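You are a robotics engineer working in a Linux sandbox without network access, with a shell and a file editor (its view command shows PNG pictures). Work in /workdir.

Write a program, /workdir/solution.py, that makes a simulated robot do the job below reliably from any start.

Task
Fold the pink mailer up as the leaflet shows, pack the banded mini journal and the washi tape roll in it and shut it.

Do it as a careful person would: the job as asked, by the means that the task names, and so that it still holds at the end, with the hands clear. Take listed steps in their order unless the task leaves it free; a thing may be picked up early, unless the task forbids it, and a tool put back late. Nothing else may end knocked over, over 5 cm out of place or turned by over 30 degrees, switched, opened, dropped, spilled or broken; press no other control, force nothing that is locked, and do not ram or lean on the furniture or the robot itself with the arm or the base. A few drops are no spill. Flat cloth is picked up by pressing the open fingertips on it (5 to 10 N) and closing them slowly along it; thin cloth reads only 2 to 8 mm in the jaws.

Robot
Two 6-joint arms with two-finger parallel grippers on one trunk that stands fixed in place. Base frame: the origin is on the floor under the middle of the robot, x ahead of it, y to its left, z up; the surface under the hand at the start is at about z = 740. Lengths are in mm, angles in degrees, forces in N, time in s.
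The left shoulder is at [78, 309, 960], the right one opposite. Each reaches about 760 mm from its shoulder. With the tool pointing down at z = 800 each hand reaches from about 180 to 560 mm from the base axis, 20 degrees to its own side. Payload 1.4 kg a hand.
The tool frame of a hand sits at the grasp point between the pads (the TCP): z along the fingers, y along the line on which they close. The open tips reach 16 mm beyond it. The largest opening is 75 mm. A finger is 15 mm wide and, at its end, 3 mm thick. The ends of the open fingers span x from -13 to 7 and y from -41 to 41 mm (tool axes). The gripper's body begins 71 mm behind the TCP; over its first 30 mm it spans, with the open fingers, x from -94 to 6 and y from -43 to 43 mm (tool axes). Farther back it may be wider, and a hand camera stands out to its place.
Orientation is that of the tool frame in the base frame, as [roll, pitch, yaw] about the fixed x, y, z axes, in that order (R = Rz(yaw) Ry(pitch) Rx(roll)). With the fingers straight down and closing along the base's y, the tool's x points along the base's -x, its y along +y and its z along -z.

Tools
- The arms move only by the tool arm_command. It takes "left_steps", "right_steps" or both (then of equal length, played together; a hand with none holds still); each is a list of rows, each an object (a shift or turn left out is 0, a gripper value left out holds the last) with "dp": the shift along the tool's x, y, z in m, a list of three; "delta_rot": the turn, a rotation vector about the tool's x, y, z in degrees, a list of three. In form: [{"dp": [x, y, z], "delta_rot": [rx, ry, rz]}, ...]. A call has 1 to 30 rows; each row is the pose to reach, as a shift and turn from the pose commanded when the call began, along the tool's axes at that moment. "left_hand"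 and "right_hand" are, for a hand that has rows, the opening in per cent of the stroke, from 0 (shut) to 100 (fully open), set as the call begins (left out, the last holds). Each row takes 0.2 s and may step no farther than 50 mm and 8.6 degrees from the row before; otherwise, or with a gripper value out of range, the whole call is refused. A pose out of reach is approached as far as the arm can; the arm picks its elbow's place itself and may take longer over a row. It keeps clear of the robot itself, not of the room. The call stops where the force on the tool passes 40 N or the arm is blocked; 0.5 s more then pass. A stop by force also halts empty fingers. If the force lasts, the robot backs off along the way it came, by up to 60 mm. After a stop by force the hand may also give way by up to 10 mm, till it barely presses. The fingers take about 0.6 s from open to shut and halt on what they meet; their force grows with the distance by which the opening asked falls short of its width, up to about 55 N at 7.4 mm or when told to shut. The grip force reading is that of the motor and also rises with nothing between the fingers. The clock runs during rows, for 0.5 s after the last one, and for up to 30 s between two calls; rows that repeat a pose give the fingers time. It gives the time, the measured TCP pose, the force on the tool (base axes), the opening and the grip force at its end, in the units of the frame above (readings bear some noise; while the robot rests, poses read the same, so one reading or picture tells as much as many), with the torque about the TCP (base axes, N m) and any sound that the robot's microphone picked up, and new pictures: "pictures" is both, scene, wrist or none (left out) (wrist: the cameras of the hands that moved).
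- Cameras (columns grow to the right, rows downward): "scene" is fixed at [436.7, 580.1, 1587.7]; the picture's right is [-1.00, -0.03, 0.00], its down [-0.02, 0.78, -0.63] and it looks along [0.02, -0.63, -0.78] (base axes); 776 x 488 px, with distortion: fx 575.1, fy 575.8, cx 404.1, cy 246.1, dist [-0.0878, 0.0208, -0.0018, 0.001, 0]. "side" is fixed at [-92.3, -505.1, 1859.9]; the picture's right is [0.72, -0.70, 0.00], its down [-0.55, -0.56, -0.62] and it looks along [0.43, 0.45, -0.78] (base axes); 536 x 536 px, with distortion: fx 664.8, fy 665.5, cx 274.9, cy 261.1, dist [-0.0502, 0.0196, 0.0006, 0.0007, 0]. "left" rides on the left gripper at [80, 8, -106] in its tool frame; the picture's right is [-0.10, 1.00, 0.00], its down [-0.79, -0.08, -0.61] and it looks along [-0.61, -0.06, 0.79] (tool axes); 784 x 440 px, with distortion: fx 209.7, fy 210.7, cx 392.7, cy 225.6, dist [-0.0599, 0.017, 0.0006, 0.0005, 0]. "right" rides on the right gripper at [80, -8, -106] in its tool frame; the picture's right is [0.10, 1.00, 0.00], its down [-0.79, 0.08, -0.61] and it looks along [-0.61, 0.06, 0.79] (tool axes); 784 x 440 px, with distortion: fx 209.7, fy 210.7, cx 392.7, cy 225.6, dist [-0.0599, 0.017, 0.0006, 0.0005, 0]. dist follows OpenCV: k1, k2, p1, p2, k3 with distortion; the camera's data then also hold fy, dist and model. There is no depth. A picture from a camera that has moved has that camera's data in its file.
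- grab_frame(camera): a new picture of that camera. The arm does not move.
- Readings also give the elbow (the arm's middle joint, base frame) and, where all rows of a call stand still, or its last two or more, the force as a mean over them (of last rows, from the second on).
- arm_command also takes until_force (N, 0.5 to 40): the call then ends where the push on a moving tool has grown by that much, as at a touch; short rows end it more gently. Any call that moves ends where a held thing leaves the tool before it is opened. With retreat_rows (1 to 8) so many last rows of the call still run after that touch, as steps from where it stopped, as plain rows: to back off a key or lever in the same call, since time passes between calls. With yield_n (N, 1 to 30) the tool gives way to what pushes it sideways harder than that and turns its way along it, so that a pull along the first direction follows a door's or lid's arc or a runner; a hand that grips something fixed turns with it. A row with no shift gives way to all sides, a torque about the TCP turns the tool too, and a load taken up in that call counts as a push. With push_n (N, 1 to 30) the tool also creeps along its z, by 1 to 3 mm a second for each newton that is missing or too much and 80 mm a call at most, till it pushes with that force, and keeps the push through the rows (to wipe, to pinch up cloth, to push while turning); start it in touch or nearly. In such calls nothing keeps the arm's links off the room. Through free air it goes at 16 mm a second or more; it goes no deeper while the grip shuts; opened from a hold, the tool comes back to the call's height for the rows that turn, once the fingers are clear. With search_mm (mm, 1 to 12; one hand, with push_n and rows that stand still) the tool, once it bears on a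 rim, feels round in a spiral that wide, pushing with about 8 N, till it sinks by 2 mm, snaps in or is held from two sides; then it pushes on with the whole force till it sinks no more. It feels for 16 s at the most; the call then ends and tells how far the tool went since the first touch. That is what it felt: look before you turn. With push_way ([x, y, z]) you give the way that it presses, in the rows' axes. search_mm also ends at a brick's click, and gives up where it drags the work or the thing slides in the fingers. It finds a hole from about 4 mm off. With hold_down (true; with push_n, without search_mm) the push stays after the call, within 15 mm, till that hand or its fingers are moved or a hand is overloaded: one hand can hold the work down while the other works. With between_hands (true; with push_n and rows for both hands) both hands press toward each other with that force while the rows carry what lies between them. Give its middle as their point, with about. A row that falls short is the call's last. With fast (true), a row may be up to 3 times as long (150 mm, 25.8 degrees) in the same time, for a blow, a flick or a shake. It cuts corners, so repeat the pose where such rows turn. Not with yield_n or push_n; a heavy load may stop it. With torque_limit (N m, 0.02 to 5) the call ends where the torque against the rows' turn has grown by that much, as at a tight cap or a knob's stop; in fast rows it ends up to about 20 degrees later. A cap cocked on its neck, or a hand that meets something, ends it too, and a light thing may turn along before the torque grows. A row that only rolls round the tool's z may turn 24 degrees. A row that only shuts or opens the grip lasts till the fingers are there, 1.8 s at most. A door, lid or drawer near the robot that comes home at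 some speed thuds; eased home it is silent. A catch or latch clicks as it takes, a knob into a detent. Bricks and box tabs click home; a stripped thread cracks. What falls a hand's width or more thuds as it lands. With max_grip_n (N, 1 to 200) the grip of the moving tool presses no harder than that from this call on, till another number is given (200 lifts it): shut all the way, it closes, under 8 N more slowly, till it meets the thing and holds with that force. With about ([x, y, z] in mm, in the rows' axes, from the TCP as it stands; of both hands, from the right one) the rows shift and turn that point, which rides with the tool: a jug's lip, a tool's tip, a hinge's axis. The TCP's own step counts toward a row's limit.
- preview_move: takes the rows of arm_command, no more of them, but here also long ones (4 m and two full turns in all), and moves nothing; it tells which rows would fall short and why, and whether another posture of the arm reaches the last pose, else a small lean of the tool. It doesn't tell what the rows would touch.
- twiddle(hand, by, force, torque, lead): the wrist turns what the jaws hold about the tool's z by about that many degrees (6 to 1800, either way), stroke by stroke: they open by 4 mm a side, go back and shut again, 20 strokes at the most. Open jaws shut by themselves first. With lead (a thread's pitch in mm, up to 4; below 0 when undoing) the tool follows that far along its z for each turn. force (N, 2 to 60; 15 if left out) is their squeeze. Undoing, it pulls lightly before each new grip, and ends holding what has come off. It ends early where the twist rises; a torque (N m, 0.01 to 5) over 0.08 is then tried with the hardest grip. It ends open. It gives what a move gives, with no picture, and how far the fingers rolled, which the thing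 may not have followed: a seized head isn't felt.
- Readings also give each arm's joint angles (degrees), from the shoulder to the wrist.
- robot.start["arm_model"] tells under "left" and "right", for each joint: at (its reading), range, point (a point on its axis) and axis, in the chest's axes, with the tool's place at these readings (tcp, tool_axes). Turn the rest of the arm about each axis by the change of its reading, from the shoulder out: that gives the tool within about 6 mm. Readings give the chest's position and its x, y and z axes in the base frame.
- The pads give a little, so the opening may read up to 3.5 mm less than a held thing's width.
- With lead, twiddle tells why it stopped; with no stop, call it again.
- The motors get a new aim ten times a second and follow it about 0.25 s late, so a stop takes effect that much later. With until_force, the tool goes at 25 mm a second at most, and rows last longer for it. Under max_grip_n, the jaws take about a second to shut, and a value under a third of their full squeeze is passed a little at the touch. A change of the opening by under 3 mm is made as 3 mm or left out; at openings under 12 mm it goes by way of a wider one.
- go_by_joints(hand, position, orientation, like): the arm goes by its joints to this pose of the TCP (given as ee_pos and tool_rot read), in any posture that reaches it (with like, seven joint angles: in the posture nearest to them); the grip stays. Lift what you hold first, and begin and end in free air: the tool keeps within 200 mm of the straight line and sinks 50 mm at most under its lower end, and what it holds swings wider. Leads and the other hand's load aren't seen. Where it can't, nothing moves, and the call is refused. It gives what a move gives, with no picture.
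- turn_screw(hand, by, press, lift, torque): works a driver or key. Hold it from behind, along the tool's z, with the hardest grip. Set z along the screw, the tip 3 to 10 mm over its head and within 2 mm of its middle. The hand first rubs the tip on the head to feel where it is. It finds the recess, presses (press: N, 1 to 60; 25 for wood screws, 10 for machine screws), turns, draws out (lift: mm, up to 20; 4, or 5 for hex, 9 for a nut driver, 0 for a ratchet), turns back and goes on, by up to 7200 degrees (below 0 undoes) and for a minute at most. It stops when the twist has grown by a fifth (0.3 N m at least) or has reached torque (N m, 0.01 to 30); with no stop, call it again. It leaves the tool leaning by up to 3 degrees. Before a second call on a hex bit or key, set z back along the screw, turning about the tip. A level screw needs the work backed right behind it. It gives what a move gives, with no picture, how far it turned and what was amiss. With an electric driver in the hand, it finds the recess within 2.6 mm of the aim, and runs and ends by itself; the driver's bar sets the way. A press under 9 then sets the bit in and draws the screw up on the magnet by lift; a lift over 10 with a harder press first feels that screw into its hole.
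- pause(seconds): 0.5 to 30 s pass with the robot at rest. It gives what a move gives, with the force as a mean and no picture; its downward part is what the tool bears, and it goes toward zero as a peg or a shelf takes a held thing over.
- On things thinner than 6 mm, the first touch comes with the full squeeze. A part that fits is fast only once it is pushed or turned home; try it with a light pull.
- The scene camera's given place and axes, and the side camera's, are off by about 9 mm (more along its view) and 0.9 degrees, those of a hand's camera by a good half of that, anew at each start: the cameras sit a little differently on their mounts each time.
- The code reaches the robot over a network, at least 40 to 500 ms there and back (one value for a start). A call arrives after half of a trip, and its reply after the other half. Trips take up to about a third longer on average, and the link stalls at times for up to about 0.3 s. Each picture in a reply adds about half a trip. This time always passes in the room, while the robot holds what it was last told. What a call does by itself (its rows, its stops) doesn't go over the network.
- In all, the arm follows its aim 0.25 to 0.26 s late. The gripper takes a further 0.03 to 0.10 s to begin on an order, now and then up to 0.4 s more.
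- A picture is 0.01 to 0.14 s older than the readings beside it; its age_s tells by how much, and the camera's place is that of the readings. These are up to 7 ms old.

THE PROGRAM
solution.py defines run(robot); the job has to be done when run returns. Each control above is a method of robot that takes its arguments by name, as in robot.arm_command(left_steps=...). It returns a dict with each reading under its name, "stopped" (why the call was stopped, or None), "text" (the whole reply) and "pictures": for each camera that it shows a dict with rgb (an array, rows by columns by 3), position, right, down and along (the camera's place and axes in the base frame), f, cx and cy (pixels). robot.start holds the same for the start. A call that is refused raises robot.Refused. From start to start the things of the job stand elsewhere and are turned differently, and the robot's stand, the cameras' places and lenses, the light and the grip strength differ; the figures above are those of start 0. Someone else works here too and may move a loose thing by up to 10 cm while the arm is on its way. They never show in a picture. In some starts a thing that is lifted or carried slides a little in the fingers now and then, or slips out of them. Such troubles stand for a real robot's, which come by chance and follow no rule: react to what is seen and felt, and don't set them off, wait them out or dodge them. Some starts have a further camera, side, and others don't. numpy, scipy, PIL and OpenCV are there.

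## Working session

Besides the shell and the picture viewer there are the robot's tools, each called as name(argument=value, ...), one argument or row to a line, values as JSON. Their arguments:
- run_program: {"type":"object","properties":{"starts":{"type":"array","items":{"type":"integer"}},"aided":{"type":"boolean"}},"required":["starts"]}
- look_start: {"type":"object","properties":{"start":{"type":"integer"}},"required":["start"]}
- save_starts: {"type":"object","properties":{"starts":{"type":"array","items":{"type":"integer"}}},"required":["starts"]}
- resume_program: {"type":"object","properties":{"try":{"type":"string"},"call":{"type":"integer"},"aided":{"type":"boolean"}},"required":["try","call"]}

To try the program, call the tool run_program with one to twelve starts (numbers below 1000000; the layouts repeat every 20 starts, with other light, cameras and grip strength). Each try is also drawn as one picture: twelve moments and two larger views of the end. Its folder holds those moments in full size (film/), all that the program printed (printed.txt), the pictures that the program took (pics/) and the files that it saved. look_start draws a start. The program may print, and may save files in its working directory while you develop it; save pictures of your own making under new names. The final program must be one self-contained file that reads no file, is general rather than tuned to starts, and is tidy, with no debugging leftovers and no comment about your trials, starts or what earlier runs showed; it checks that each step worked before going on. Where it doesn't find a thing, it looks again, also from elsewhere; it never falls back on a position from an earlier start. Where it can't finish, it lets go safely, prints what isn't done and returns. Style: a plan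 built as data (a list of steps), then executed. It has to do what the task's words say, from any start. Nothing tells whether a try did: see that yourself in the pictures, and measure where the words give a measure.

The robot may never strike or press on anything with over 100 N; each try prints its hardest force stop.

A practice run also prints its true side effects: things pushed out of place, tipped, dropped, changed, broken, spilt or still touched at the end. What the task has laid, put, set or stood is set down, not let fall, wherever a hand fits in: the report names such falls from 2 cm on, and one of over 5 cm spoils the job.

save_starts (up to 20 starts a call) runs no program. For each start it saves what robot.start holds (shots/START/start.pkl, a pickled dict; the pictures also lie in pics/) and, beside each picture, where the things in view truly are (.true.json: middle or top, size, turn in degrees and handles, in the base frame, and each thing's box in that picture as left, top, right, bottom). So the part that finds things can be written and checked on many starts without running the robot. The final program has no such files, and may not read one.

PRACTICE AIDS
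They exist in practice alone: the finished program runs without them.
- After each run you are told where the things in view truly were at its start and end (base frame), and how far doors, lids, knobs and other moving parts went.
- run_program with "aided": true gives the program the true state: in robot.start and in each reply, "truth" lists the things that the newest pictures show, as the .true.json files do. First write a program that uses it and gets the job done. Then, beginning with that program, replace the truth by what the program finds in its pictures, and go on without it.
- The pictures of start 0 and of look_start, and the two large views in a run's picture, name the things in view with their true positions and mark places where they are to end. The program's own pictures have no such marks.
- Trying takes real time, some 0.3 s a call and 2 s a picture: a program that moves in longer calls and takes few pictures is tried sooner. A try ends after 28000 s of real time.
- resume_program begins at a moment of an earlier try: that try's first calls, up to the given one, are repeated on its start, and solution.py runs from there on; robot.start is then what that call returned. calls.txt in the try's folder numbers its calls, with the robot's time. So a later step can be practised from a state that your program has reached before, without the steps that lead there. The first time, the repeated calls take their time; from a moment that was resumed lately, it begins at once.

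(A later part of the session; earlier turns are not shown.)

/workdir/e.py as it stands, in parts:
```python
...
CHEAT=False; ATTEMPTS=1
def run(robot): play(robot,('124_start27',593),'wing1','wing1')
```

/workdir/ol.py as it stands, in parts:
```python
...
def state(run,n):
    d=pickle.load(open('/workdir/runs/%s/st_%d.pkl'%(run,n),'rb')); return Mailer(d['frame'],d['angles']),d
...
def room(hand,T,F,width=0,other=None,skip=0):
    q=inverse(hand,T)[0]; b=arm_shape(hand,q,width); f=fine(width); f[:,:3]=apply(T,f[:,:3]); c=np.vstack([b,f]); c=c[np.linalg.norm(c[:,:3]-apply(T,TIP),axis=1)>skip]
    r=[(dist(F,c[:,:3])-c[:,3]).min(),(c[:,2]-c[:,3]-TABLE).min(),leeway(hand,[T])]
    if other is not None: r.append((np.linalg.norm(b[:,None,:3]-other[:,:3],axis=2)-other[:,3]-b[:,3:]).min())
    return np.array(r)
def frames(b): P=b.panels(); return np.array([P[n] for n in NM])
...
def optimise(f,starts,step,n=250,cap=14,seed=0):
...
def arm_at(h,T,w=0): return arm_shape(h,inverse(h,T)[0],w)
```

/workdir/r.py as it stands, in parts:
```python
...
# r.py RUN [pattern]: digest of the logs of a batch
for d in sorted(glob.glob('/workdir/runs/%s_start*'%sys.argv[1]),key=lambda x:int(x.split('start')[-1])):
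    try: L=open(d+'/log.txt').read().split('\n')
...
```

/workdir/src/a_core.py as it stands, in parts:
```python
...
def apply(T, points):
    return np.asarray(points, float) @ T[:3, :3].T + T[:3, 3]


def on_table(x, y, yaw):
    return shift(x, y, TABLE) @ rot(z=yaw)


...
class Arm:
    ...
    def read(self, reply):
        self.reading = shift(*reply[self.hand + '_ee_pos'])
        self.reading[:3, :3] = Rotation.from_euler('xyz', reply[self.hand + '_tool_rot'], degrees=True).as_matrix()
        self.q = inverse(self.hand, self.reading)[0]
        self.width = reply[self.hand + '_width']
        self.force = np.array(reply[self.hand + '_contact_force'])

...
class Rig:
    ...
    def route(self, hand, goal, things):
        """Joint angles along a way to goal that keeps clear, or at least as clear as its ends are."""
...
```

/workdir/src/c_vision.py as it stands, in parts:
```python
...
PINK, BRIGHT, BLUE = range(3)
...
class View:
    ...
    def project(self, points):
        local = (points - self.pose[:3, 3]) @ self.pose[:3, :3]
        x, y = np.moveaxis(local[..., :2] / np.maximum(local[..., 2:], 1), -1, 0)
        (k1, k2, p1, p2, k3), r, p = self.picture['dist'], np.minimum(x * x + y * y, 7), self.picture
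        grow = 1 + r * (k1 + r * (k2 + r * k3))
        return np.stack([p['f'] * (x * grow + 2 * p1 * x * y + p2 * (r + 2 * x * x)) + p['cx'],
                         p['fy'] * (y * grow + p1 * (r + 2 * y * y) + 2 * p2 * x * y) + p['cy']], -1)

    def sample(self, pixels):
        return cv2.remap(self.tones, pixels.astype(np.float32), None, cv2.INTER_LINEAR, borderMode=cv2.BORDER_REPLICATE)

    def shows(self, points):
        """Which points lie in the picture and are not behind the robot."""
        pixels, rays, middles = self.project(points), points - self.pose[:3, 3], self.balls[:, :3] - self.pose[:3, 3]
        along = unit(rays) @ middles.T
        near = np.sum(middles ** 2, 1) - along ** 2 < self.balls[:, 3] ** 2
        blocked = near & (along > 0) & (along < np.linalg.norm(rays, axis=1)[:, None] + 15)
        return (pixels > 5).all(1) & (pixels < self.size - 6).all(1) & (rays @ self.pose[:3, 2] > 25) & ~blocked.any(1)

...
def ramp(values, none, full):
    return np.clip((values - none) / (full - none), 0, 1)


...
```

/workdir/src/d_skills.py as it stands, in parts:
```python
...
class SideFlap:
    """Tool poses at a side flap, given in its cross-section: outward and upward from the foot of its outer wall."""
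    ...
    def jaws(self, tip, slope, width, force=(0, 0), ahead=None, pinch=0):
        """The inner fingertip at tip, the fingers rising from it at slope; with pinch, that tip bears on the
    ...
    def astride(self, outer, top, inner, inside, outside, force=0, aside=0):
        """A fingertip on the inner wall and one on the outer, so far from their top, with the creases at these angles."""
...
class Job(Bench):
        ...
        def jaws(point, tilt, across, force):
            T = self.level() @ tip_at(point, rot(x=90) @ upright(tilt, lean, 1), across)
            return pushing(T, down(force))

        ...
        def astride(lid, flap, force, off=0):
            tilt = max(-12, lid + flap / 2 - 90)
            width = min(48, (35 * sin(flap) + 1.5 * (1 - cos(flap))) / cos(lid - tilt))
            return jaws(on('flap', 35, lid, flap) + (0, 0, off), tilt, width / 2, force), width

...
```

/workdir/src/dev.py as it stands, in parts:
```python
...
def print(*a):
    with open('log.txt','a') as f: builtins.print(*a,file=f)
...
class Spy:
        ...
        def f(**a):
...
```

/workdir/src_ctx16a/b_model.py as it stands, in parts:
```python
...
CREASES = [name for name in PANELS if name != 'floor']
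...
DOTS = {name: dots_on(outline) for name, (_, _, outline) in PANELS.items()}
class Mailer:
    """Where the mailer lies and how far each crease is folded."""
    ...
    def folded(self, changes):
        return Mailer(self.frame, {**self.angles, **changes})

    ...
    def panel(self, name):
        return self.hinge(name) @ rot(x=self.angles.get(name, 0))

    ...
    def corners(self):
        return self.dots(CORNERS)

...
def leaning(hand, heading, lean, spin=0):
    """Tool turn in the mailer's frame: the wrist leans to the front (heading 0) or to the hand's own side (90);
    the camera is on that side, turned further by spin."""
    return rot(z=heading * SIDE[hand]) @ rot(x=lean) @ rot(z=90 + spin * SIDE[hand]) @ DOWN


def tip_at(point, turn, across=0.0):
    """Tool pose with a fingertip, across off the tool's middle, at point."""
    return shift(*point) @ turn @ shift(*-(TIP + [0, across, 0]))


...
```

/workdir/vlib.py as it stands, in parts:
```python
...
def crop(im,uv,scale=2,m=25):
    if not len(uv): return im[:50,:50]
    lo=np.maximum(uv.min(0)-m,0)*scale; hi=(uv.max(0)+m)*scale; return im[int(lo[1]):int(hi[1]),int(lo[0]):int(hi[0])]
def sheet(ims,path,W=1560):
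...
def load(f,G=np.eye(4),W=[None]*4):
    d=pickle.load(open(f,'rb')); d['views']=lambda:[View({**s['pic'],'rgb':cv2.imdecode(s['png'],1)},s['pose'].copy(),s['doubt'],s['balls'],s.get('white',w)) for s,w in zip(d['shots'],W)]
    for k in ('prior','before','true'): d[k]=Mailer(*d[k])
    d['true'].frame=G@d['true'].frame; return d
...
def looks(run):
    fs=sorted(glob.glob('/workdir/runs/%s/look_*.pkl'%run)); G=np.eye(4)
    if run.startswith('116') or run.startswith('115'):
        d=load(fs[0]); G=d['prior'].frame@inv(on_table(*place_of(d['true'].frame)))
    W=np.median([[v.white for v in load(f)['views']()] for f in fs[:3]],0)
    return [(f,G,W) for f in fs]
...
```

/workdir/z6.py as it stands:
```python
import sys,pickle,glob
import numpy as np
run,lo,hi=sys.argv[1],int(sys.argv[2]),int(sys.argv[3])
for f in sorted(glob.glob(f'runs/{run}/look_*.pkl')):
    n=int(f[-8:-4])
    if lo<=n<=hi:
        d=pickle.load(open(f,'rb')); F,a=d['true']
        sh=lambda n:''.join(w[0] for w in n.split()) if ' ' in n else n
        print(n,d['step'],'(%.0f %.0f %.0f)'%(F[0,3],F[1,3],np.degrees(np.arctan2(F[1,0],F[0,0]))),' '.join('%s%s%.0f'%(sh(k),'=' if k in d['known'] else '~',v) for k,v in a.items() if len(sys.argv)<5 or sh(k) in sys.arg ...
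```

```bash
cd /workdir && sed -n '/MARK.* roll t/,/TROUBLE stand2/p' runs/124_start21/log.txt | sed -E 's/ (rfe|rbe|ro|rt|ri)=[0-9]+//g' | cut -c1-200 | head -60; python3 z6.py 124_start21 340 500 back,front,lid,lo,lt,li
```

```text
MARK 354 roll t=541 [376 199 -87  -1   0  -2] front=88 back=88 lid=10 lfe=-5 lbe=-8 lt=47 li=11 rw=-3
  route lack -9 [-2.9 90.2 41.7 40.3] [ 85.1 144.7 145.1 189.5]
  360 look 4 rw off [-1 -1  1 -2  0  0]  
  363 leant | err [ 0.9 10.2 -4.5] F [-0.3 -6.2  3.9] w 2.4
  371 look 4 lo lt=46(50) off [0 2 0 0 0 0] JUMP [19.2 56.2 -0.8] 
  route lack -2 [ -0.8  43.6 133.4 128.6] [ -5.5  43.6 150.6  79.1]
  376 look 5 li  JUMP [32.1 50.8 -2.3] 
  route lack -2 [  0.9  43.6 150.6  79.3] [  2.6  43.6 149.1  30.7]
  381 look 3 rw rw=-1(3)  
  386 pinned | err [-5.   0.7  2.6] F [ 4.9 -0.7 16.8] w 0.0
  391 look 4 front off [ 0  0 -2  0  0  0]  
  403 poked | err [-1.1  0.6 -0.4] F [-1.4  0.7  0.3] w 0.0
  409 look 4 front off [ 1  0 -3  0  0  0]  
MARK 409 lbe t=610 [455 202 -90   0   0   0] front=89 back=90 lid=9 flap=3 lfe=-5 lbe=87 lt=47 li=7
  421 look 14 front front=88(95) lt=43(47) off [-3 -7  4 -3  0  0] JUMP [-27.6  -0.   -1.2] 
  427 look 26 rfe front=88(99) lid=8(2) off [ -5 -10   7  -5  -1  -3]  
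  430 leant | err [-1.6  4.  -7.7] F [ 0.9 -1.2  3.4] w 2.2
  438 look 16 rfe front=88(97) lid=7(-3) lt=43(48) off [-3 -8  4 -6  0 -1]  
  443 look 4 rw back=90(94) lid=7(1) off [-1 -1 -2  0  0  0]  
  448 pinned | err [-4.8  0.5  2.4] F [ 2.4  1.9 20.5] w 0.0
  453 look 2 front lt=43(47)  
  463 poked | err [-0.2 -1.2 -1. ] F [ 0.6 -2.   1.2] w 0.0
  469 look 3 back lt=43(47) off [ 1  0 -2  0  0  0]  
MARK 469 lfe t=694 [395 119 -94   0   0   0] front=89 back=92 lid=4 flap=3 lfe=83 lbe=86 lt=47 li=7
  478 look 11 lfe front~88(93) lid=13(8) off [-1 -7  2 -3  0  0]  
  484 look 3 lo lt~40(47)  
  487 leant | err [-0.7 10.2 -2.1] F [-0.7 -1.3  5.3] w 2.4
491 STOP ('stopped in row 21 (right hand): the force on the tool passed its limit at 40 N (the readings are from after the stop); the commanded pose is now the measured one', [403.8, 15.5, 844.0], [-4
  agreed left True [ 0.2  0.2  0.  -0.  -0.1 -0. ] None
  agreed right True [-0.1  0.2  0.1  0.   0.   0. ] None
lift: the right arm was stopped on its way
MARK 493 TROUBLE lift t=732 [405  92 -88   0   0   0] front=90 back=90 lid=-3 lfe=83 lbe=88 lt=47 li=7
  497 look 3 back lt=43(47)  
  503 look 3 lw lt=43(47)  
MARK 503 regrouped t=738 [408  99 -90   0   0  -1] front=88 back=91 lid=8 lfe=83 lbe=86 lo=-2 lt=47 li=8
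  route lack -2 [ 88.6 144.7 145.1 310.2] [ -0.1  43.6 131.1 127.5]
  509 look 3 li   
  512 pinned | err [-6.   1.7  2.8] F [-0.2  4.2 17.1] w 0.0
  517 look 4 front lt=43(47) off [ 0 -1 -2  1  0  0]  
  519 in | err [0.4 0.4 1.5] F [0.3 0.2 1.9] w 30.2
  520 bitten | err [ 0.7 -0.6 -0.4] F [ 0.4 -1.1  0.4] w 2.2
  521 lifted | err [-0.8  0.6 -1.6] F [-5.8 -1.6 -2.9] w 2.2
  527 look 4 front off [ 0  0 -2  0  0  0]  
MARK 527 lift t=766 [407 100 -90   0   0   0] front=90 back=89 lid=9 flap=3 lfe=83 lbe=84 lo=15 lt=49 li=11
  536 stood | err [-2.6 -1.2 -3. ] F [-12.8  -1.   -2.2] w 0.0
  541 look 6 lo lo=31(24) lt=20(31) off [ 1  0 -3  0  0  0]  
stand2: not folded far enough: left outer
MARK 541 TROUBLE stand2 t=790 [408  91 -89   0   0   0] front=90 back=89 lid=11 lfe=84 lbe=85 lo=24 lt=31 li=10
344 roll (373 201 -88) front=88 back=88 lid=11 lo~-1 lt~48 li~11
354 roll (375 200 -87) front=88 back=88 lid=9 lo~-1 lt~47 li~11
360 lbe (399 94 -88) front=88 back=88 lid=8 lo~0 lt~47 li~11
371 lbe (426 148 -89) front=88 back=89 lid=13 lo=0 lt=46 li=11
376 lbe (457 200 -91) front=88 back=89 lid=9 lo=-0 lt=46 li=11
381 lbe (456 200 -91) front=88 back=89 lid=9 lo=0 lt~50 li~10
391 lbe (456 200 -91) front=88 back=89 lid=9 lo=0 lt=46 li=11
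409 lbe (456 201 -91) front=87 back=90 lid~9 lo=0 lt=44 li=10
421 lfe (422 205 -91) front=88 back=90 lid=8 lo=0 lt=43 li=9
427 lfe (375 93 -88) front=88 back=90 lid=8 lo~0 lt~47 li~6
438 lfe (394 118 -95) front=88 back=90 lid=7 lo~1 lt=43 li=9
443 lfe (395 117 -95) front=88 back=90 lid=7 lo=1 lt~45 li=9
453 lfe (395 117 -95) front=88 back=90 lid=7 lo=1 lt=43 li=9
469 lfe (395 118 -95) front=88 back=90 lid~8 lo=1 lt=43 li=9
478 lift (375 117 -94) front~88 back=90 lid=13 lo=1 lt~44 li=9
484 lift (395 91 -88) front~88 back=90 lid=8 lo=1 lt~40 li=9
497 lift (407 99 -90) front=88 back=90 lid=9 lo~1 lt=43 li=9
```

```bash
cd /workdir && cat > x6.py <<'E'
# x6.py RUN:CALL:cams ... : plain crops round the mailer
from vlib import *
ims=[]
for a in sys.argv[1:]:
    run,n,cams=a.split(':'); fs=sorted(glob.glob('runs/%s/look_*.pkl'%run)); f=min(fs,key=lambda f:abs(int(f[-8:-4])-int(n))); d=load(f); V=d['views']()
    for c in cams:
        if int(c)>=len(V): continue
        v=V[int(c)]; im=v.picture['rgb'][...,::-1].copy()
        if v.picture['f']>300: im=cv2.resize(crop(im,v.project(d['true'].corners()),1,45),None,fx=1.3,fy=1.3)
        else: im=cv2.resize(im,None,fx=.6,fy=.6,interpolation=cv2.INTER_AREA)
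        cv2.putText(im,f[-8:-4],(2,14),0,.5,(0,0,255),1); ims.append(im)
sheet(ims,'v/m.png',1400)
E
python3 x6.py 124_start21:371:031 124_start21:376:031; sed -n '362,377p' runs/124_start21/calls.txt | tr '\n' ';'
```

```text
362 548.8 s arm_command;363 550.6 s arm_command;364 552.0 s arm_command;365 554.3 s arm_command;366 558.0 s arm_command;367 561.6 s arm_command;368 561.7 s grab_frame;369 561.9 s grab_frame;370 562.0 s grab_frame;371 562.2 s grab_frame;372 563.8 s arm_command;373 563.9 s grab_frame;374 564.1 s grab_frame;375 564.2 s grab_frame;376 564.4 s grab_frame;377 565.8 s arm_command;
```

View /workdir/v/m.png

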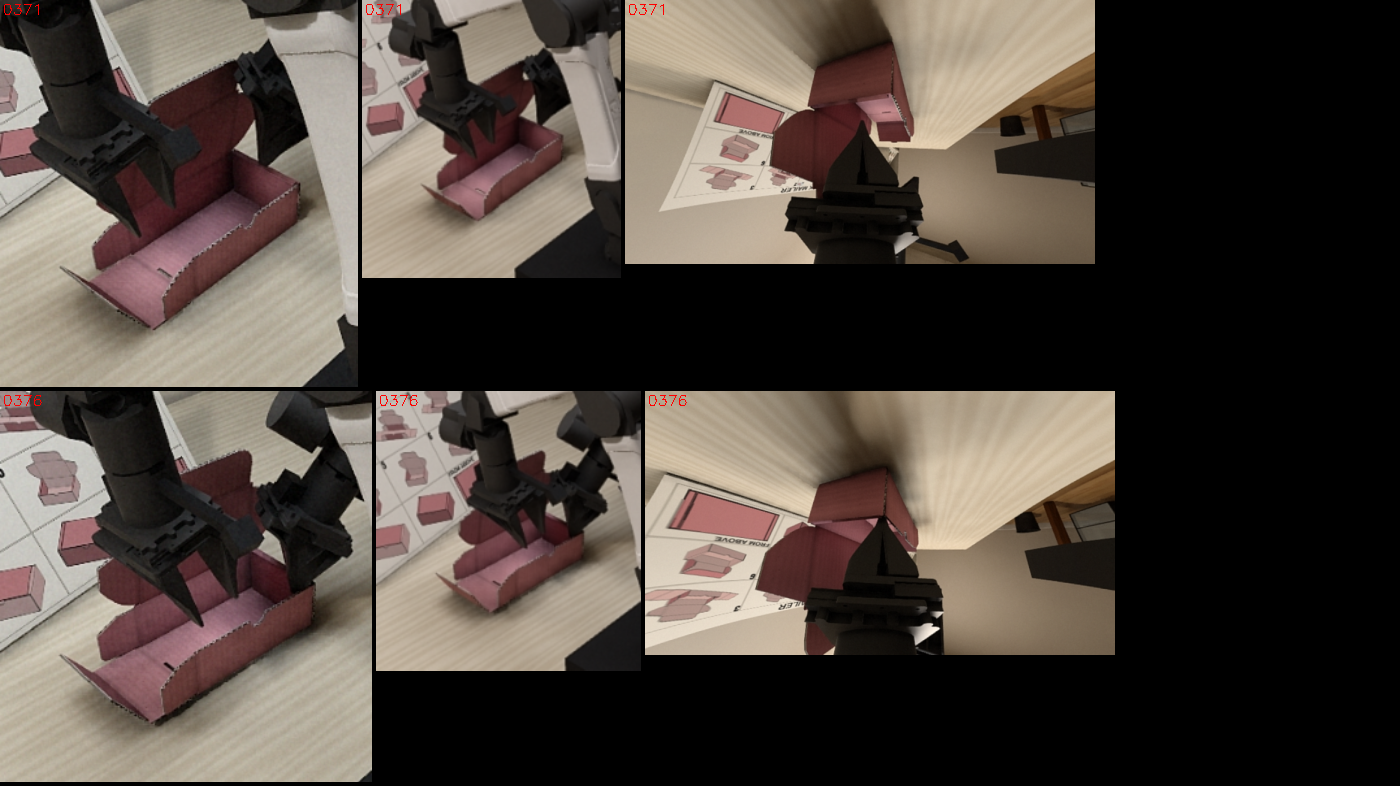

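```bash
cd /workdir && sed -n '/MARK.* pack1 t/,$p' runs/124_start35/log.txt | sed -E 's/ lfe=.*//' | cut -c1-170 | head -24; grep "491 STOP" runs/124_start21/log.txt | cut -c170-330; sed -n '/MARK.* wing2 t/,/MARK.* bend t/p' runs/124_start26/log.txt | grep pinned;  cat src/c2_eyes.py
```

```text
MARK 610 pack1 t=895 [402  97 -90  -1   0  -1] front=87 back=90 lid=4
  packed? journal 736
  spot journal 1.28 [349.5 -90.4 -20.5]
  hover 2.08 [348.5 -94.9 -20.5]
  gripped journal 52.3
  637 look 3 rw lt=80(93) li=99(86)  
638 STOP stopped in row 8 (right hand): the held thing left the tool; the comma
  agreed left True [ 0.   0.  -0.1  0.   0.   0. ] None
  agreed right True [-0.1  0.2  0.1  0.   0.   0. ] None
pack2: the journal is not fast in the hand
MARK 641 TROUBLE pack2 t=929 [402  97 -90   0   0  -1] front=88 back=90 lid=3
  648 look 3 rfe lt=80(93) li=99(86)  
  654 look 2 rw lt=80(93) li=99(86)  
MARK 654 regrouped t=938 [402  97 -90   0   0  -1] front=88 back=90 lid=4
  packed? journal 172
  spot journal 0.49 [351.5  17.6  43. ]
  spot journal 0.54 [354.   10.1  46. ]
  spot journal 0.61 [353.   14.1  44.5]
  spot journal 0.78 [354.   11.1  46. ]
  hover 0.67 [368.  -21.4  60.5]
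  hover 0.54 [355.5   2.6  43.5]
pack2: the journal is no longer there
MARK 690 TROUBLE pack2 t=964 [402  97 -90   0   0  -1] front=88 back=90 lid=4
  697 look 3 lfe lt=80(93) li=99(86)  
one', [403.8, 15.5, 844.0], [-4.0, -3.1, -0.5], [39.2, 28.9, 0.0, 105.0, 11.9, 75.5, -20.5])
  663 pinned lt=86(93) li=94(86) | err [1.6 0.3 0.2] F [-1.9  2.5 13.9] w 0.0


# ---------------------------------------------------------------- the cameras

ARM_DOUBT = np.array([12, 6, 6, 0.7, 1, 0.7, 1, 1, 1, 3, 1.5, 2.5, 4, 4, 6, 0.5, 0.5, 0.5])
TRUNK = np.array([(x, y, 860, 50) for x in (0, 60, 125) for y in range(-360, 361, 45)] + [(0, 0, z, 45) for z in range(900, 1500, 50)])


def spread(distance, angle):
    return np.diag(np.square([distance] * 3 + [angle] * 3))


class Eyes:
    """Takes pictures, and learns from pictures of the flat mailer where the cameras and the arms truly are."""

    def __init__(self, rig):
        self.rig = rig
        self.given = {name: given_pose(picture) for name, picture in rig.reply['pictures'].items()}
        for hand in HANDS:
            self.given[hand] = inv(rig[hand].reading) @ self.given[hand]
        self.reset()

    def reset(self):
        self.fixed = {name: pose for name, pose in self.given.items() if name not in HANDS}
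        self.sightings, self.whites, self.calibrated = [], {}, False

    def doubt(self, name, trusted):
        if not self.calibrated:
            return spread(10, 3) if name in HANDS else spread(8, 0.7)
        return spread(0.6, 0.2) if name == trusted else spread(2, 0.4) if name in HANDS else spread(1.5, 0.08)

    def robot_balls(self):
        balls = [TRUNK]
        for hand, arm in self.rig.arms.items():
            q = inverse(hand, arm.pose)[0]
            base, _, elbow = forward(hand, q)[1][:3]
            balls += [arm_shape(hand, q, arm.width), np.c_[np.linspace(base, elbow, 8), [48] * 8]]
        return np.vstack(balls)

    def place(self, name, q, push=np.zeros(6)):
        return self.rig[name].place(q, push) @ self.rig[name].mount @ self.given[name]

    def view(self, name, trusted=None, picture=None):
        picture = picture or self.rig.robot.grab_frame(camera=name)['pictures'][name]
        pose = self.place(name, self.rig[name].q, self.rig[name].push) if name in HANDS else self.fixed[name]
        balls = self.robot_balls()
        balls = balls[np.linalg.norm(balls[:, :3] - pose[:3, 3], axis=1) > balls[:, 3] + 25]
        white = np.median(self.whites[name], 0) if self.calibrated else None
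        view = View(picture, pose, self.doubt(name, trusted), balls + (0, 0, 0, 6), white)
        if not self.calibrated:
            self.whites.setdefault(name, []).append(view.white)
        return view

    def views(self, names=None, trusted=None):
        return [self.view(name, trusted) for name in names or self.given]

    def sight(self, name, view, box):
        """Note where a camera is, seen from the flat mailer. False if its picture doesn't show that well."""
        _, doubt = fit(box, [view], flat_doubt(1e-3, 1e-3), (20, 12, 8, 4, 3))
        expected, seen = view.support(box)
        if seen < max(60, 0.75 * expected):
            return False
        weights = np.linalg.cholesky(inv(doubt[-6:, -6:] + spread(0.4, 0.1))).T
        self.sightings.append((name, self.rig[name].q if name in HANDS else None, inv(box.frame) @ view.pose, weights))
        return True

    def calibrate(self, box):
        """Explain all sightings by the errors of the arms and the place of the mailer, which is given back."""
        def misses(x):
            for k, hand in enumerate(HANDS):
                self.rig[hand].calibrate(x[3 + 18 * k:][:18] * ARM_DOUBT)
            frame, rows = on_table(*x[:3]), [x[3:]]
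            for name, q, pose, weights in self.sightings:
                if name in HANDS:
                    rows.append(weights @ gap(self.place(name, q), frame @ pose))
                else:
                    rows.append(gap(self.given[name], frame @ pose) / np.repeat([8, 0.7], 3))
            return np.concatenate(rows)

        x = np.concatenate([place_of(box.frame)] + [self.rig[hand].errors / ARM_DOUBT for hand in HANDS])
        miss, step, trust = misses(x), 0, 1
        J = np.array([misses(x + 0.01 * way) - miss for way in np.eye(len(x))]).T * 100
        for _ in range(10):
            step = -np.linalg.solve(J.T * trust @ J, J.T * trust @ miss)
            trust = 1 / np.hypot(1, (miss + J @ step) / 2)
        x = x + step
        self.miss = misses(x)[36:]  #dev
        misses(x)
        self.fixed.update({name: on_table(*x[:3]) @ pose for name, _, pose, _ in self.sightings if name not in HANDS})
        for arm in self.rig.arms.values():
            arm.aim = arm.pose
        return Mailer(on_table(*x[:3]))
```

```bash
cd /workdir && python3 x6.py 124_start35:637:01 124_start35:654:031
```

```text
(no output)
```

View /workdir/v/m.png

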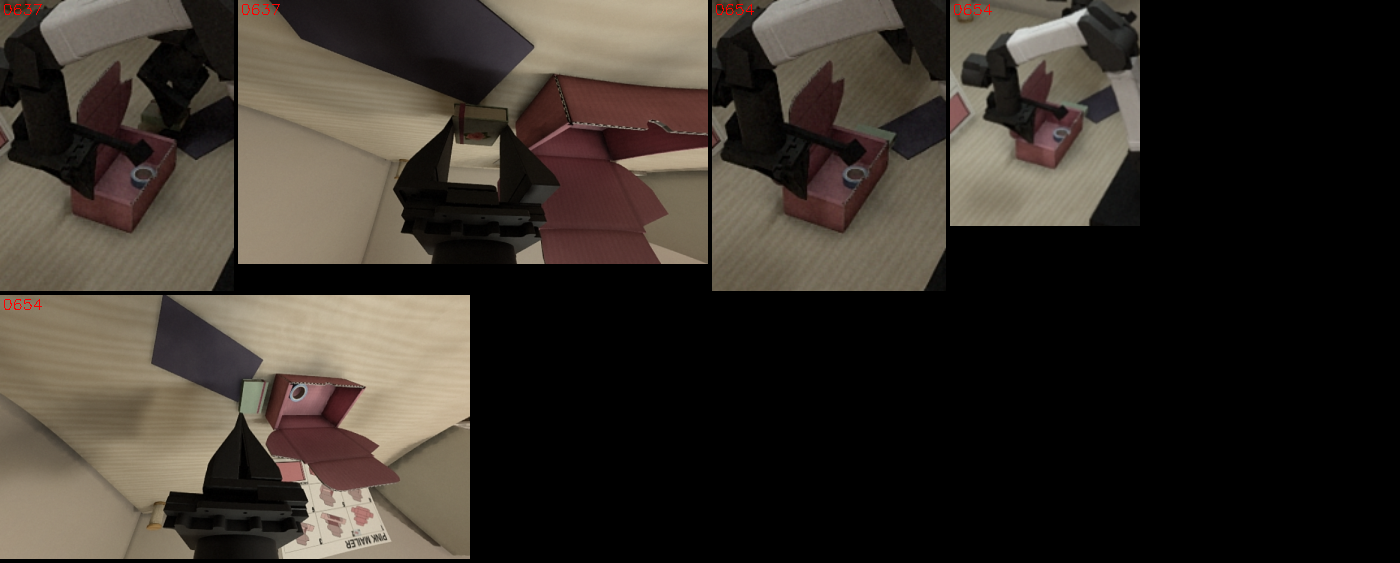

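```bash
cd /workdir && cat > x7.py <<'E'
# held item as the right camera sees it at the gate
from vlib import *
import re
ims=[]
for d in sorted(glob.glob('runs/%s_start*'%sys.argv[1])):
    L=open(d+'/log.txt').read()
    for name,n in re.findall(r'gripped (\w+) [\d.]+\n(?:  route.*\n)* +(\d+) look',L):
        v=load(d+'/look_%04d.pkl'%int(n))['views']()[1]; im=cv2.resize(v.picture['rgb'][130:290,320:490,::-1],None,fx=1.15,fy=1.15); cv2.putText(im,d[-2:],(2,14),0,.5,(0,0,255),1); ims.append((name,im))
sheet([im for n,im in sorted(ims,key=lambda x:x[0])],'v/m.png',1400)
E
python3 x7.py 124
```

```text
(no output)
```

View /workdir/v/m.png

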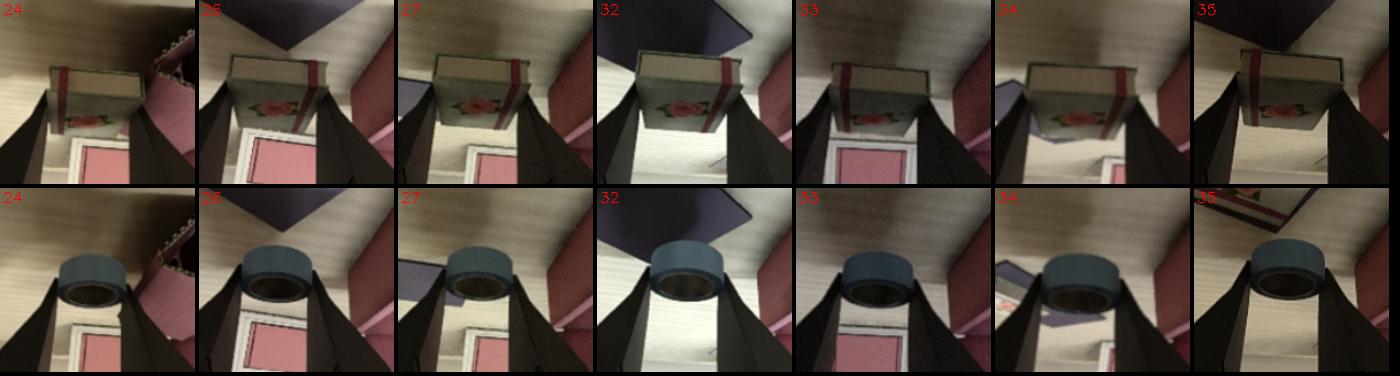

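```bash
cd /workdir && for s in 24 26 27 32 33 34 35; do a=$(grep -E "MARK.* roll t" runs/124_start$s/log.txt | tail -1 | awk '{print $2}'); echo "== $s $(grep leant runs/124_start$s/log.txt | cut -c1-60 | tr '\n' ' ')"; python3 z6.py 124_start$s $a $((a+40)) back,lid | head -4 | cut -d' ' -f1,3- | tr '\n' ';'; echo; grep -h "pinned" runs/124_start$s/log.txt | sed -E 's/.*err (\[[^]]*\]).*/\1/' | tr '\n' ' '; echo; done
```

```text
== 24   367 leant | err [-0.9  9.1 -1.8] F [ 1.  -1.2  5.3] w 2.3 
358 (377 200 -88) back=89 lid=9;364 (404 92 -88) back=89 lid=5;375 (401 92 -89) back=88 lid=4;383 (401 92 -89) back=88 lid=4;
[-2.2  1.5  0.5] [ 3.8  2.  -0.1] [-0.9  0.2  1.3] [-2.5  1.1  1.1] [-0.5  3.2  1.4] [ 3.1 -0.9  0.8] [ 4.  -1.5  1.8] [3.9 0.5 2. ] [4.6 1.1 1.5] [2.9 1.1 1.4] [ 5.7 -0.3  1. ] [4.  1.8 1.1] 
== 26   378 leant | err [-0.9  9.8 -3.8] F [ 0.2 -4.4  4.7] w 2.4 
369 (376 199 -88) back=89 lid=8;375 (404 95 -88) back=89 lid=4;386 (401 92 -88) back=89 lid=2;396 (401 92 -88) back=89 lid=3;
[-1.1  1.   2.2] [ 1.7  0.9 -1. ] [-5.5  1.5  2.7] [-2.7  2.   3. ] [ 1.9  1.7 -0.1] [1.6 0.3 0.2] [ 3.1  2.  -0.4] [ 3.4  0.1 -0.5] [ 3.4  1.6 -0.4] [ 2.7 -0.3 -0.3] 
== 27   386 leant | err [ 0.   7.1 -4.1] F [-0.1 -3.3  2.8] w 2.2 
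377 (373 199 -87) back=90 lid=8;383 (402 91 -88) back=90 lid=5;394 (396 93 -89) back=90 lid=4;403 (395 93 -90) back=90 lid=4;
[-1.2 -0.6  0.9] [ 0.7 -1.7 -2.6] [-3.1  1.2  1.2] [-0.9  1.9  0.8] [-1.7  2.3  1.5] [ 2.9 -0.2 -0.6] [1.7 1.9 0.2] [2.4 1.3 0.2] [ 2.4  3.6 -0.2] [ 2.3  1.9 -0.3] 
== 32   358 leant | err [-0.7 11.3 -3.8] F [ 0.3 -3.9  3.7] w 2.4 
349 (378 199 -88) back=89 lid=9;355 (401 91 -88) back=89 lid=6;366 (398 94 -90) back=89 lid=4;374 (398 94 -90) back=89 lid=5;
[-2.7  0.1  2. ] [0.6 2.  0.2] [-4.   2.4  2.5] [-1.8  3.4  2.6] [0.1 1.6 0.1] [1.5 3.9 0.5] 
== 33   382 leant | err [-1.1 10.6 -2.5] F [ 0.3 -4.6  3.5] w 2.3 
373 (377 201 -88) back=90 lid=8;379 (399 93 -88) back=90 lid=4;390 (403 94 -88) back=90 lid=3;398 (402 94 -88) back=90 lid=4;
[-3.  -1.5  0.6] [0.4 2.  1. ] [-5.   1.1  1.3] [-2.1  2.3  1.6] [-0.2  2.5  1.2] [2.7 3.2 2. ] 
== 34   365 leant | err [-0.4  9.  -4.4] F [-0.4 -4.4  2.6] w 2.3 
356 (379 200 -88) back=89 lid=9;362 (402 92 -88) back=89 lid=7;373 (395 94 -90) back=89 lid=5;381 (395 94 -91) back=89 lid=6;
[-2.6  1.4  3.3] [2.  2.  0.1] [-3.3  3.6  4.3] [-4.2  3.9  4.2] [-2.2  2.9  4.5] [-0.8  3.5  4.5] [0.8 0.4 0.9] [2.5 1.5 1.2] 
== 35   385 leant | err [-1.2 10.5 -1.8] F [ 0.8 -4.8  4.9] w 2.4 
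376 (380 199 -87) back=91 lid=7;382 (403 92 -89) back=91 lid=4;393 (405 94 -89) back=91 lid=3;401 (404 94 -89) back=91 lid=3;
[-2.3  1.1  2.6] [ 1.1  1.5 -1. ] [-3.5  2.8  3.3] [-3.3  1.8  3.9] 
```

```bash
cd /workdir && cat > z8.py <<'E'
from ol import *
box,d=state('124_start34',433)
for side,other,place,pins in (('left','right',(405,92,-88),[(25,-15,60,35,0),(40,-15,60,35,0),(45,-12,70,35,0),(40,-12,60,42,0),(35,-12,75,42,0),(35,-12,50,35,25),(35,-12,75,35,-25),(35,-15,75,35,-45),(45,-15,60,30,-30),(45,-15,75,30,-45)]),('right','left',(378,205,-89),[(-30,-21,45,35,0),(-40,-21,45,35,0),(-40,-18,60,35,0)])):
  A={n:0 for n in CREASES}; A.update({'front':88,'back':88,'lid':8,side+' front ear':88,side+' back ear':88})
  if side=='left': A.update({'right outer':90,'right top':93,'right inner':86,'right front ear':90,'right back ear':90})
  else: A.update({'front':78,'back':70,'lid':-2,'left top':45,'left inner':10})
  b=Mailer(on_table(*place),A)
  for p in pins:
    O=b.frame@tip_at((p[0],p[1],3),leaning(other,*p[2:])); ob=arm_at(other,O); out=[]
    for st in ((89,49,11),(89,25,10),(89,70,14),(89,92,45)):
        c=b.folded(dict(zip((side+' outer',side+' top',side+' inner'),st))); P=apply(c.panel(side+' inner'),DOTS[side+' inner']); out.append((np.linalg.norm(P[:,None]-ob[:,:3],axis=2)-ob[:,3]).min()-1.5)
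    fl=SideFlap(b,side); arms=[]
    for (T,_),w in [fl.astride(86,70,16,41,20),fl.astride(89,82,20,42,26),fl.astride(89,92,48,42,37),(fl.jaws((-31,11),90,33),33),(fl.jaws((-16.5,68),90,26,ahead=28),26)]:
        a=arm_at(side,T,w); arms.append((np.linalg.norm(a[:,None,:3]-ob[:,:3],axis=2)-ob[:,3]-a[:,3:]).min())
    print(side,p,'flap',np.array(out).round(),'card/table/leeway',room(other,O,frames(b),skip=14).round(),'arms',np.array(arms).round())
E
python3 z8.py
```

```text
left (25, -15, 60, 35, 0) flap [ 6. 25. 20. 53.] card/table/leeway [ 4. 14. 44.] arms [32. 25. 23.  9. 36.]
left (40, -15, 60, 35, 0) flap [19. 40. 29. 68.] card/table/leeway [-0. 14. 45.] arms [45. 39. 38. 24. 50.]
left (45, -12, 70, 35, 0) flap [22. 42. 31. 72.] card/table/leeway [-7. 14. 53.] arms [46. 41. 40. 27. 54.]
left (40, -12, 60, 42, 0) flap [31. 50. 39. 71.] card/table/leeway [-7. 13. 45.] arms [56. 50. 48. 34. 61.]
left (35, -12, 75, 42, 0) flap [25. 43. 35. 66.] card/table/leeway [-6. 13. 54.] arms [48. 42. 40. 26. 53.]
left (35, -12, 50, 35, 25) flap [ 2. 25. 15. 58.] card/table/leeway [-2. 13. 41.] arms [20. 15. 17.  5. 32.]
left (35, -12, 75, 35, -25) flap [29. 49. 33. 66.] card/table/leeway [-30.  13.  47.] arms [66. 59. 51. 35. 63.]
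left (35, -15, 75, 35, -45) flap [50. 72. 45. 70.] card/table/leeway [-22.  11.  39.] arms [84. 78. 74. 53. 82.]
left (45, -15, 60, 30, -30) flap [50. 69. 47. 78.] card/table/leeway [-23.  12.  35.] arms [84. 73. 66. 45. 74.]
left (45, -15, 75, 30, -45) flap [53. 76. 47. 79.] card/table/leeway [-22.  11.  40.] arms [90. 81. 73. 53. 82.]
right (-30, -21, 45, 35, 0) flap [16. 36. 25. 60.] card/table/leeway [ 4. 14. 21.] arms [44. 37. 30. 16. 37.]
right (-40, -21, 45, 35, 0) flap [25. 46. 32. 69.] card/table/leeway [ 4. 14. 21.] arms [53. 46. 40. 26. 47.]
right (-40, -18, 60, 35, 0) flap [19. 40. 29. 68.] card/table/leeway [11. 14. 32.] arms [44. 38. 38. 24. 50.]
```

```bash
cd /workdir && cat > z8.py <<'E'
from ol import *
side,other,place='left','right',(402,93,-89)
A={n:0 for n in CREASES}; A.update({'front':88,'back':89,'lid':9,side+' front ear':88,side+' back ear':88,'right outer':90,'right top':93,'right inner':86,'right front ear':90,'right back ear':90})
b=Mailer(on_table(*place),A); F=frames(b)
Ps=np.vstack([apply(b.folded(dict(zip((side+' outer',side+' top',side+' inner'),st))).panel(side+' inner'),DOTS[side+' inner']) for st in ((89,45,11),(89,55,11),(89,70,14))])
fl=SideFlap(b,side); AR=np.vstack([arm_at(side,T,w) for (T,_),w in [fl.astride(89,92,48,42,37),(fl.jaws((-31,11),90,33),33)]])
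def f(p):
    O=b.frame@tip_at((p[0]-3,p[1]+2,3),leaning(other,*p[2:])); ob=arm_at(other,O); r=room(other,O,F,skip=24)
    return np.array([((np.linalg.norm(Ps[:,None]-ob[:,:3],axis=2)-ob[:,3]).min()-1.5)*.7,r[0]*1.3,r[2],(np.linalg.norm(AR[:,None,:3]-ob[:,:3],axis=2)-ob[:,3]-AR[:,3:]).min()*.7,(50-p[0]),(60-abs(p[4]))/2,50])
print(f([25,-15,60,35,0]))
optimise(f,[(25,-15,60,35,0),(35,-19,60,35,-5),(30,-10,40,30,-30),(30,-25,80,38,10)],np.array([4,4,8,3,8]),200)
for p in [(35,-20,60,35,0),(33,-21,65,36,0),(34,-22,62,35,-3)]: print(p,f(p))
E
python3 z8.py; sed -n '/TROUBLE stand2/,$p' runs/124_start21/log.txt | grep -E "stood|look|pinned|regrouped" | sed -E 's/ (rfe|rbe|ro|rt|ri)=[0-9]+//g' | cut -c1-130 | head -12
```

```text
[ 2.6  1.7 43.3  4.6 25.  30.  50. ]
  5.9 [38 -9 51 36  6] [ 9.4  8.3 41.1 12.7 12.3 27.1 50. ]
  5.8 [ 32 -13  59  38  -1] [11.9  6.6 42.  13.8 17.7 29.4 50. ]
  4.0 [ 32 -18  76  40  14] [11.3  5.3 47.5  8.1 18.  22.9 50. ]
  1.9 [ 40 -26  43  30 -13] [23.1  2.5 26.3  8.4 10.1 23.7 50. ]
(35, -20, 60, 35, 0) [ 8.9  2.3 41.6 11.3 15.  30.  50. ]
(33, -21, 65, 36, 0) [ 8.2  2.3 44.8 10.  17.  30.  50. ]
(34, -22, 62, 35, -3) [ 9.2  1.8 41.2 11.9 16.  28.5 50. ]
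  548 look 4 lo lo=31(26) lt=20(30) off [ 0  0 -2  0  0  0]  
  554 look 3 lo lo=31(27) lt=20(28)  
MARK 554 regrouped t=804 [409  89 -89   0   0  -2] front=88 back=90 lid=9 lfe=83 lbe=86 lo=27 lt=28 li=7
  560 look 4 rw lt~20(28) off [ 0  0 -2  0  0  0]  
  563 pinned | err [-5.2  2.2  2.5] F [ 0.9  1.6 16. ] w 0.0
  571 stood | err [-4.9 -1.4 -4.9] F [-13.   -1.3  -2.2] w 0.0
  576 look 6 lo lo=33(26) lt=19(30) off [ 1  0 -3  0  0 -1]  
  583 look 4 lo lo=32(27) lt=19(30) off [ 0  0 -2  0  0  0]  
  589 look 3 lbe lt=19(27)  
MARK 589 regrouped t=855 [409  79 -88   0   0  -1] front=88 back=89 lid=9 lfe=84 lbe=87 lo=29 lt=27 li=5
  595 look 6 li lt~13(27) off [ 0  0 -2  0  0  0]  
  597 pinned | err [-5.9  3.5  2.7] F [ 1.4  0.7 16.9] w 0.0
```

```bash
cd /workdir && python3 x6.py 124_start21:527:023 124_start21:541:023; python3 z6.py 124_start21 515 580 lo,lt,li,lfe,lbe,front,back
```

```text
517 lift (407 99 -90) front=88 back=90 lfe=85 lbe=85 lo=1 lt=43 li=9
527 lift (407 100 -91) front=88 back=90 lfe=85 lbe=85 lo~19 lt=45 li=9
541 stand2 (409 89 -89) front=88 back=90 lfe=85 lbe=86 lo=31 lt=20 li=9
548 stand2 (409 90 -89) front=88 back~90 lfe=85 lbe=86 lo=31 lt=20 li=9
554 stand2 (409 90 -89) front~88 back~90 lfe=85 lbe=86 lo=31 lt=20 li=9
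560 stand2 (409 90 -89) front=88 back=90 lfe=85 lbe=86 lo~32 lt~20 li=9
576 stand2 (409 80 -88) front=87 back=90 lfe=85 lbe=86 lo=33 lt=19 li=9
```

View /workdir/v/m.png

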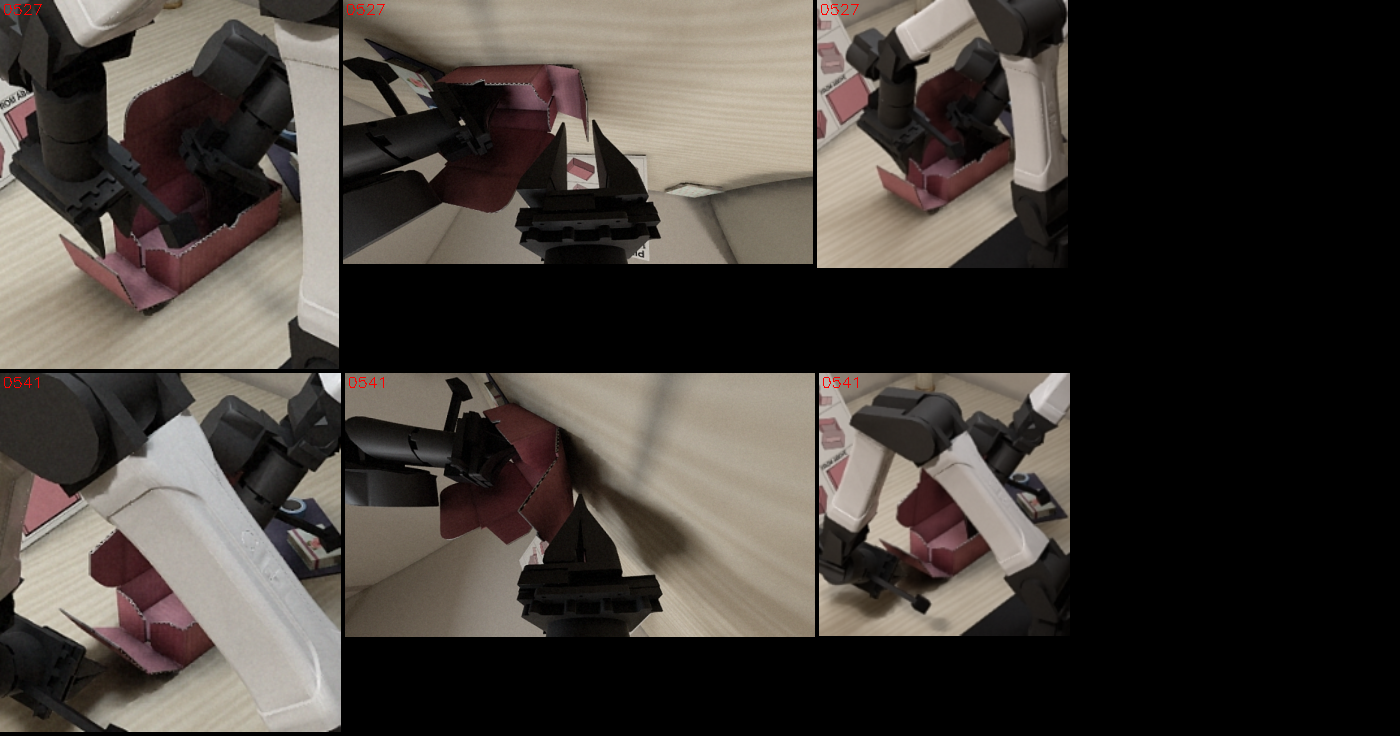

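```bash
cd /workdir && cat > x8.py <<'E'
from vlib import *
ims=[]
for run,n,mid in (('124_start35',654,(398,-42)),('124_start35',697,(398,-42)),('124_start27',551,(488,-197)),('124_start33',660,(398,115))):
    fs=sorted(glob.glob('runs/%s/look_*.pkl'%run)); f=min(fs,key=lambda f:abs(int(f[-8:-4])-n)); V=load(f)['views']()
    for v in V:
        g=np.mgrid[mid[0]+70:mid[0]-70:-1,mid[1]+70:mid[1]-70:-1,758:759][...,0].transpose(1,2,0); uv=v.project(g).astype(np.float32)
        if v.shows(g.reshape(-1,3)).mean()<.3: continue
        im=cv2.remap(v.picture['rgb'][...,::-1].copy(),uv,None,cv2.INTER_LINEAR); t=v.sample(uv)
        gr=np.uint8(255*ramp(t[...,PINK],0.05,-0.2))[...,None].repeat(3,2); ims.append(np.vstack([im,gr]))
        c=t[50:90,50:90].reshape(-1,3); print(run[-2:],n,np.percentile(c[:,0],[20,50]),np.median(c,0)[1:])
sheet(ims,'v/m.png',1400)
E
python3 x8.py
```

```text
35 654 [-0.09  0.12] [-0.26 -0.01]
35 654 [-0.09 -0.09] [-0.07  0.15]
35 654 [0.23 0.34] [-0.52 -0.23]
35 654 [-0.03  0.14] [-0.35 -0.02]
35 697 [-0.06  0.3 ] [-0.93 -0.29]
35 697 [-0.11 -0.11] [-0.57  0.05]
35 697 [0.36 0.39] [-0.79 -0.34]
35 697 [0.04 0.23] [-0.93 -0.2 ]
27 551 [-0.02  0.02] [0.1  0.02]
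27 551 [-0.02  0.03] [0.05 0.03]
27 551 [-0.02  0.01] [ 0.11 -0.01]
33 660 [-0.01  0.07] [-0.34 -0.03]
33 660 [-0.    0.05] [-0.37 -0.03]
33 660 [-0.02  0.04] [-0.39 -0.05]
```

View /workdir/v/m.png

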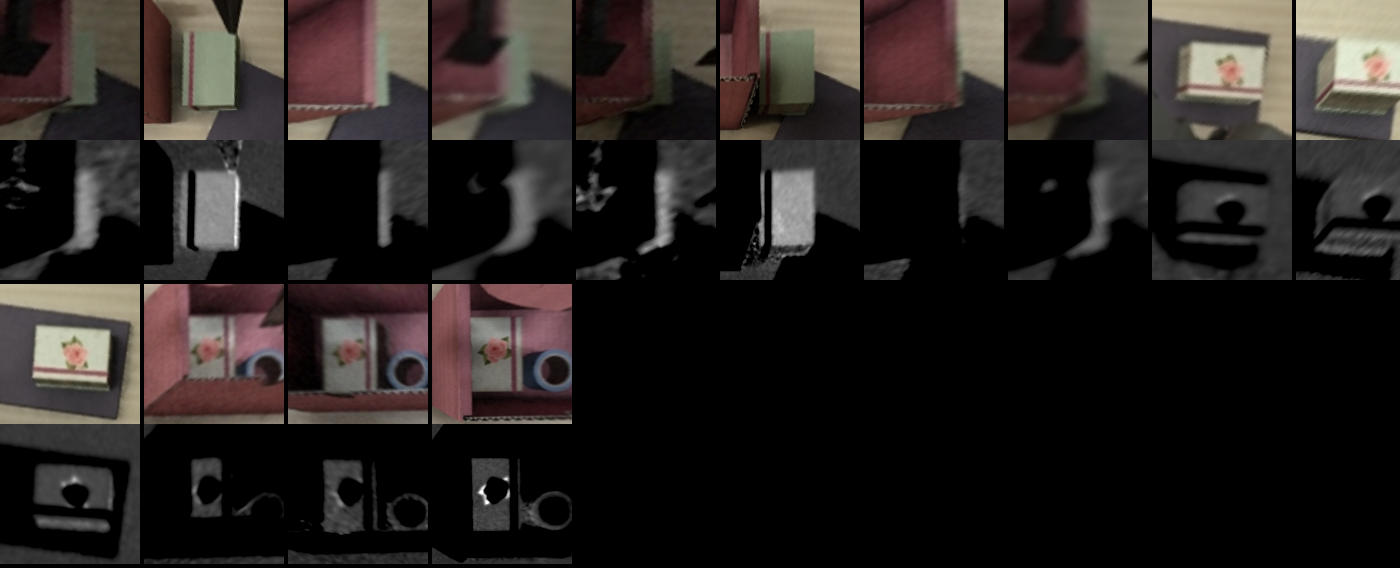

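```bash
cd /workdir && cat > z9.py <<'E'
import glob,pickle,re,numpy as np,sys
# true moves of the mailer between looks outside steps that carry it; moves of items between spot and hover
for d in sorted(glob.glob('runs/1[12]*_start*')):
    if int(d[5:8])<int(sys.argv[1]): continue
    last=None; out=[]
    for f in sorted(glob.glob(d+'/look_*.pkl')):
        x=pickle.load(open(f,'rb')); p=x['true'][0][:2,3]; q=x['prior'][0][:2,3]
        if np.linalg.norm(p-q)>28 and not x['held']: out.append('%s %s %s'%(f[-8:-4],x['step'],(p-q).round()))
    try: L=open(d+'/log.txt').read()
    except: continue
    for n,a,b in re.findall(r'spot (tape|journal) [\d.]+ \[(.*?)\]\n(?:  route.*\n)*  hover [-\d.]+ \[(.*?)\]',L):
        e=np.array(a.split(),float)[:2]-np.array(b.split(),float)[:2]
        if np.linalg.norm(e)>14: out.append('%s %s'%(n,e.round()))
    if out: print(d[5:],out[:4])
E
python3 z9.py 114; ls -d runs/1[12]*_start* | wc -l
```

```text
116_start16 ['0673 bend [141.   8.]']
120_start21 ['0142 scoop1 [36.  6.]']
120_start24 ['0548 pack1 [229. -35.]', '0554 pack1 [-266.  164.]', '0565 roll2 [  6. -55.]', 'tape [-14. -27.]']
120_start27 ['0496 roll2 [-24.  34.]', '0506 roll2 [-31.  31.]', '0540 roll2 [-67.   7.]', '0545 roll2 [-46.  20.]']
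120_start31 ['0370 roll [-31. -24.]', '0438 back [ -2. -29.]', '0455 back [ -3. -29.]', '0472 back [  0. -31.]']
124_start21 ['0371 lbe [21. 56.]', '0376 lbe [32. 52.]']
124_start24 ['0910 shut [-39.   8.]', '0983 shut [-34.   5.]', '1059 shut [-32.  23.]']
124_start35 ['journal [-14.  32.]', 'journal [-16.  20.]']
45
```

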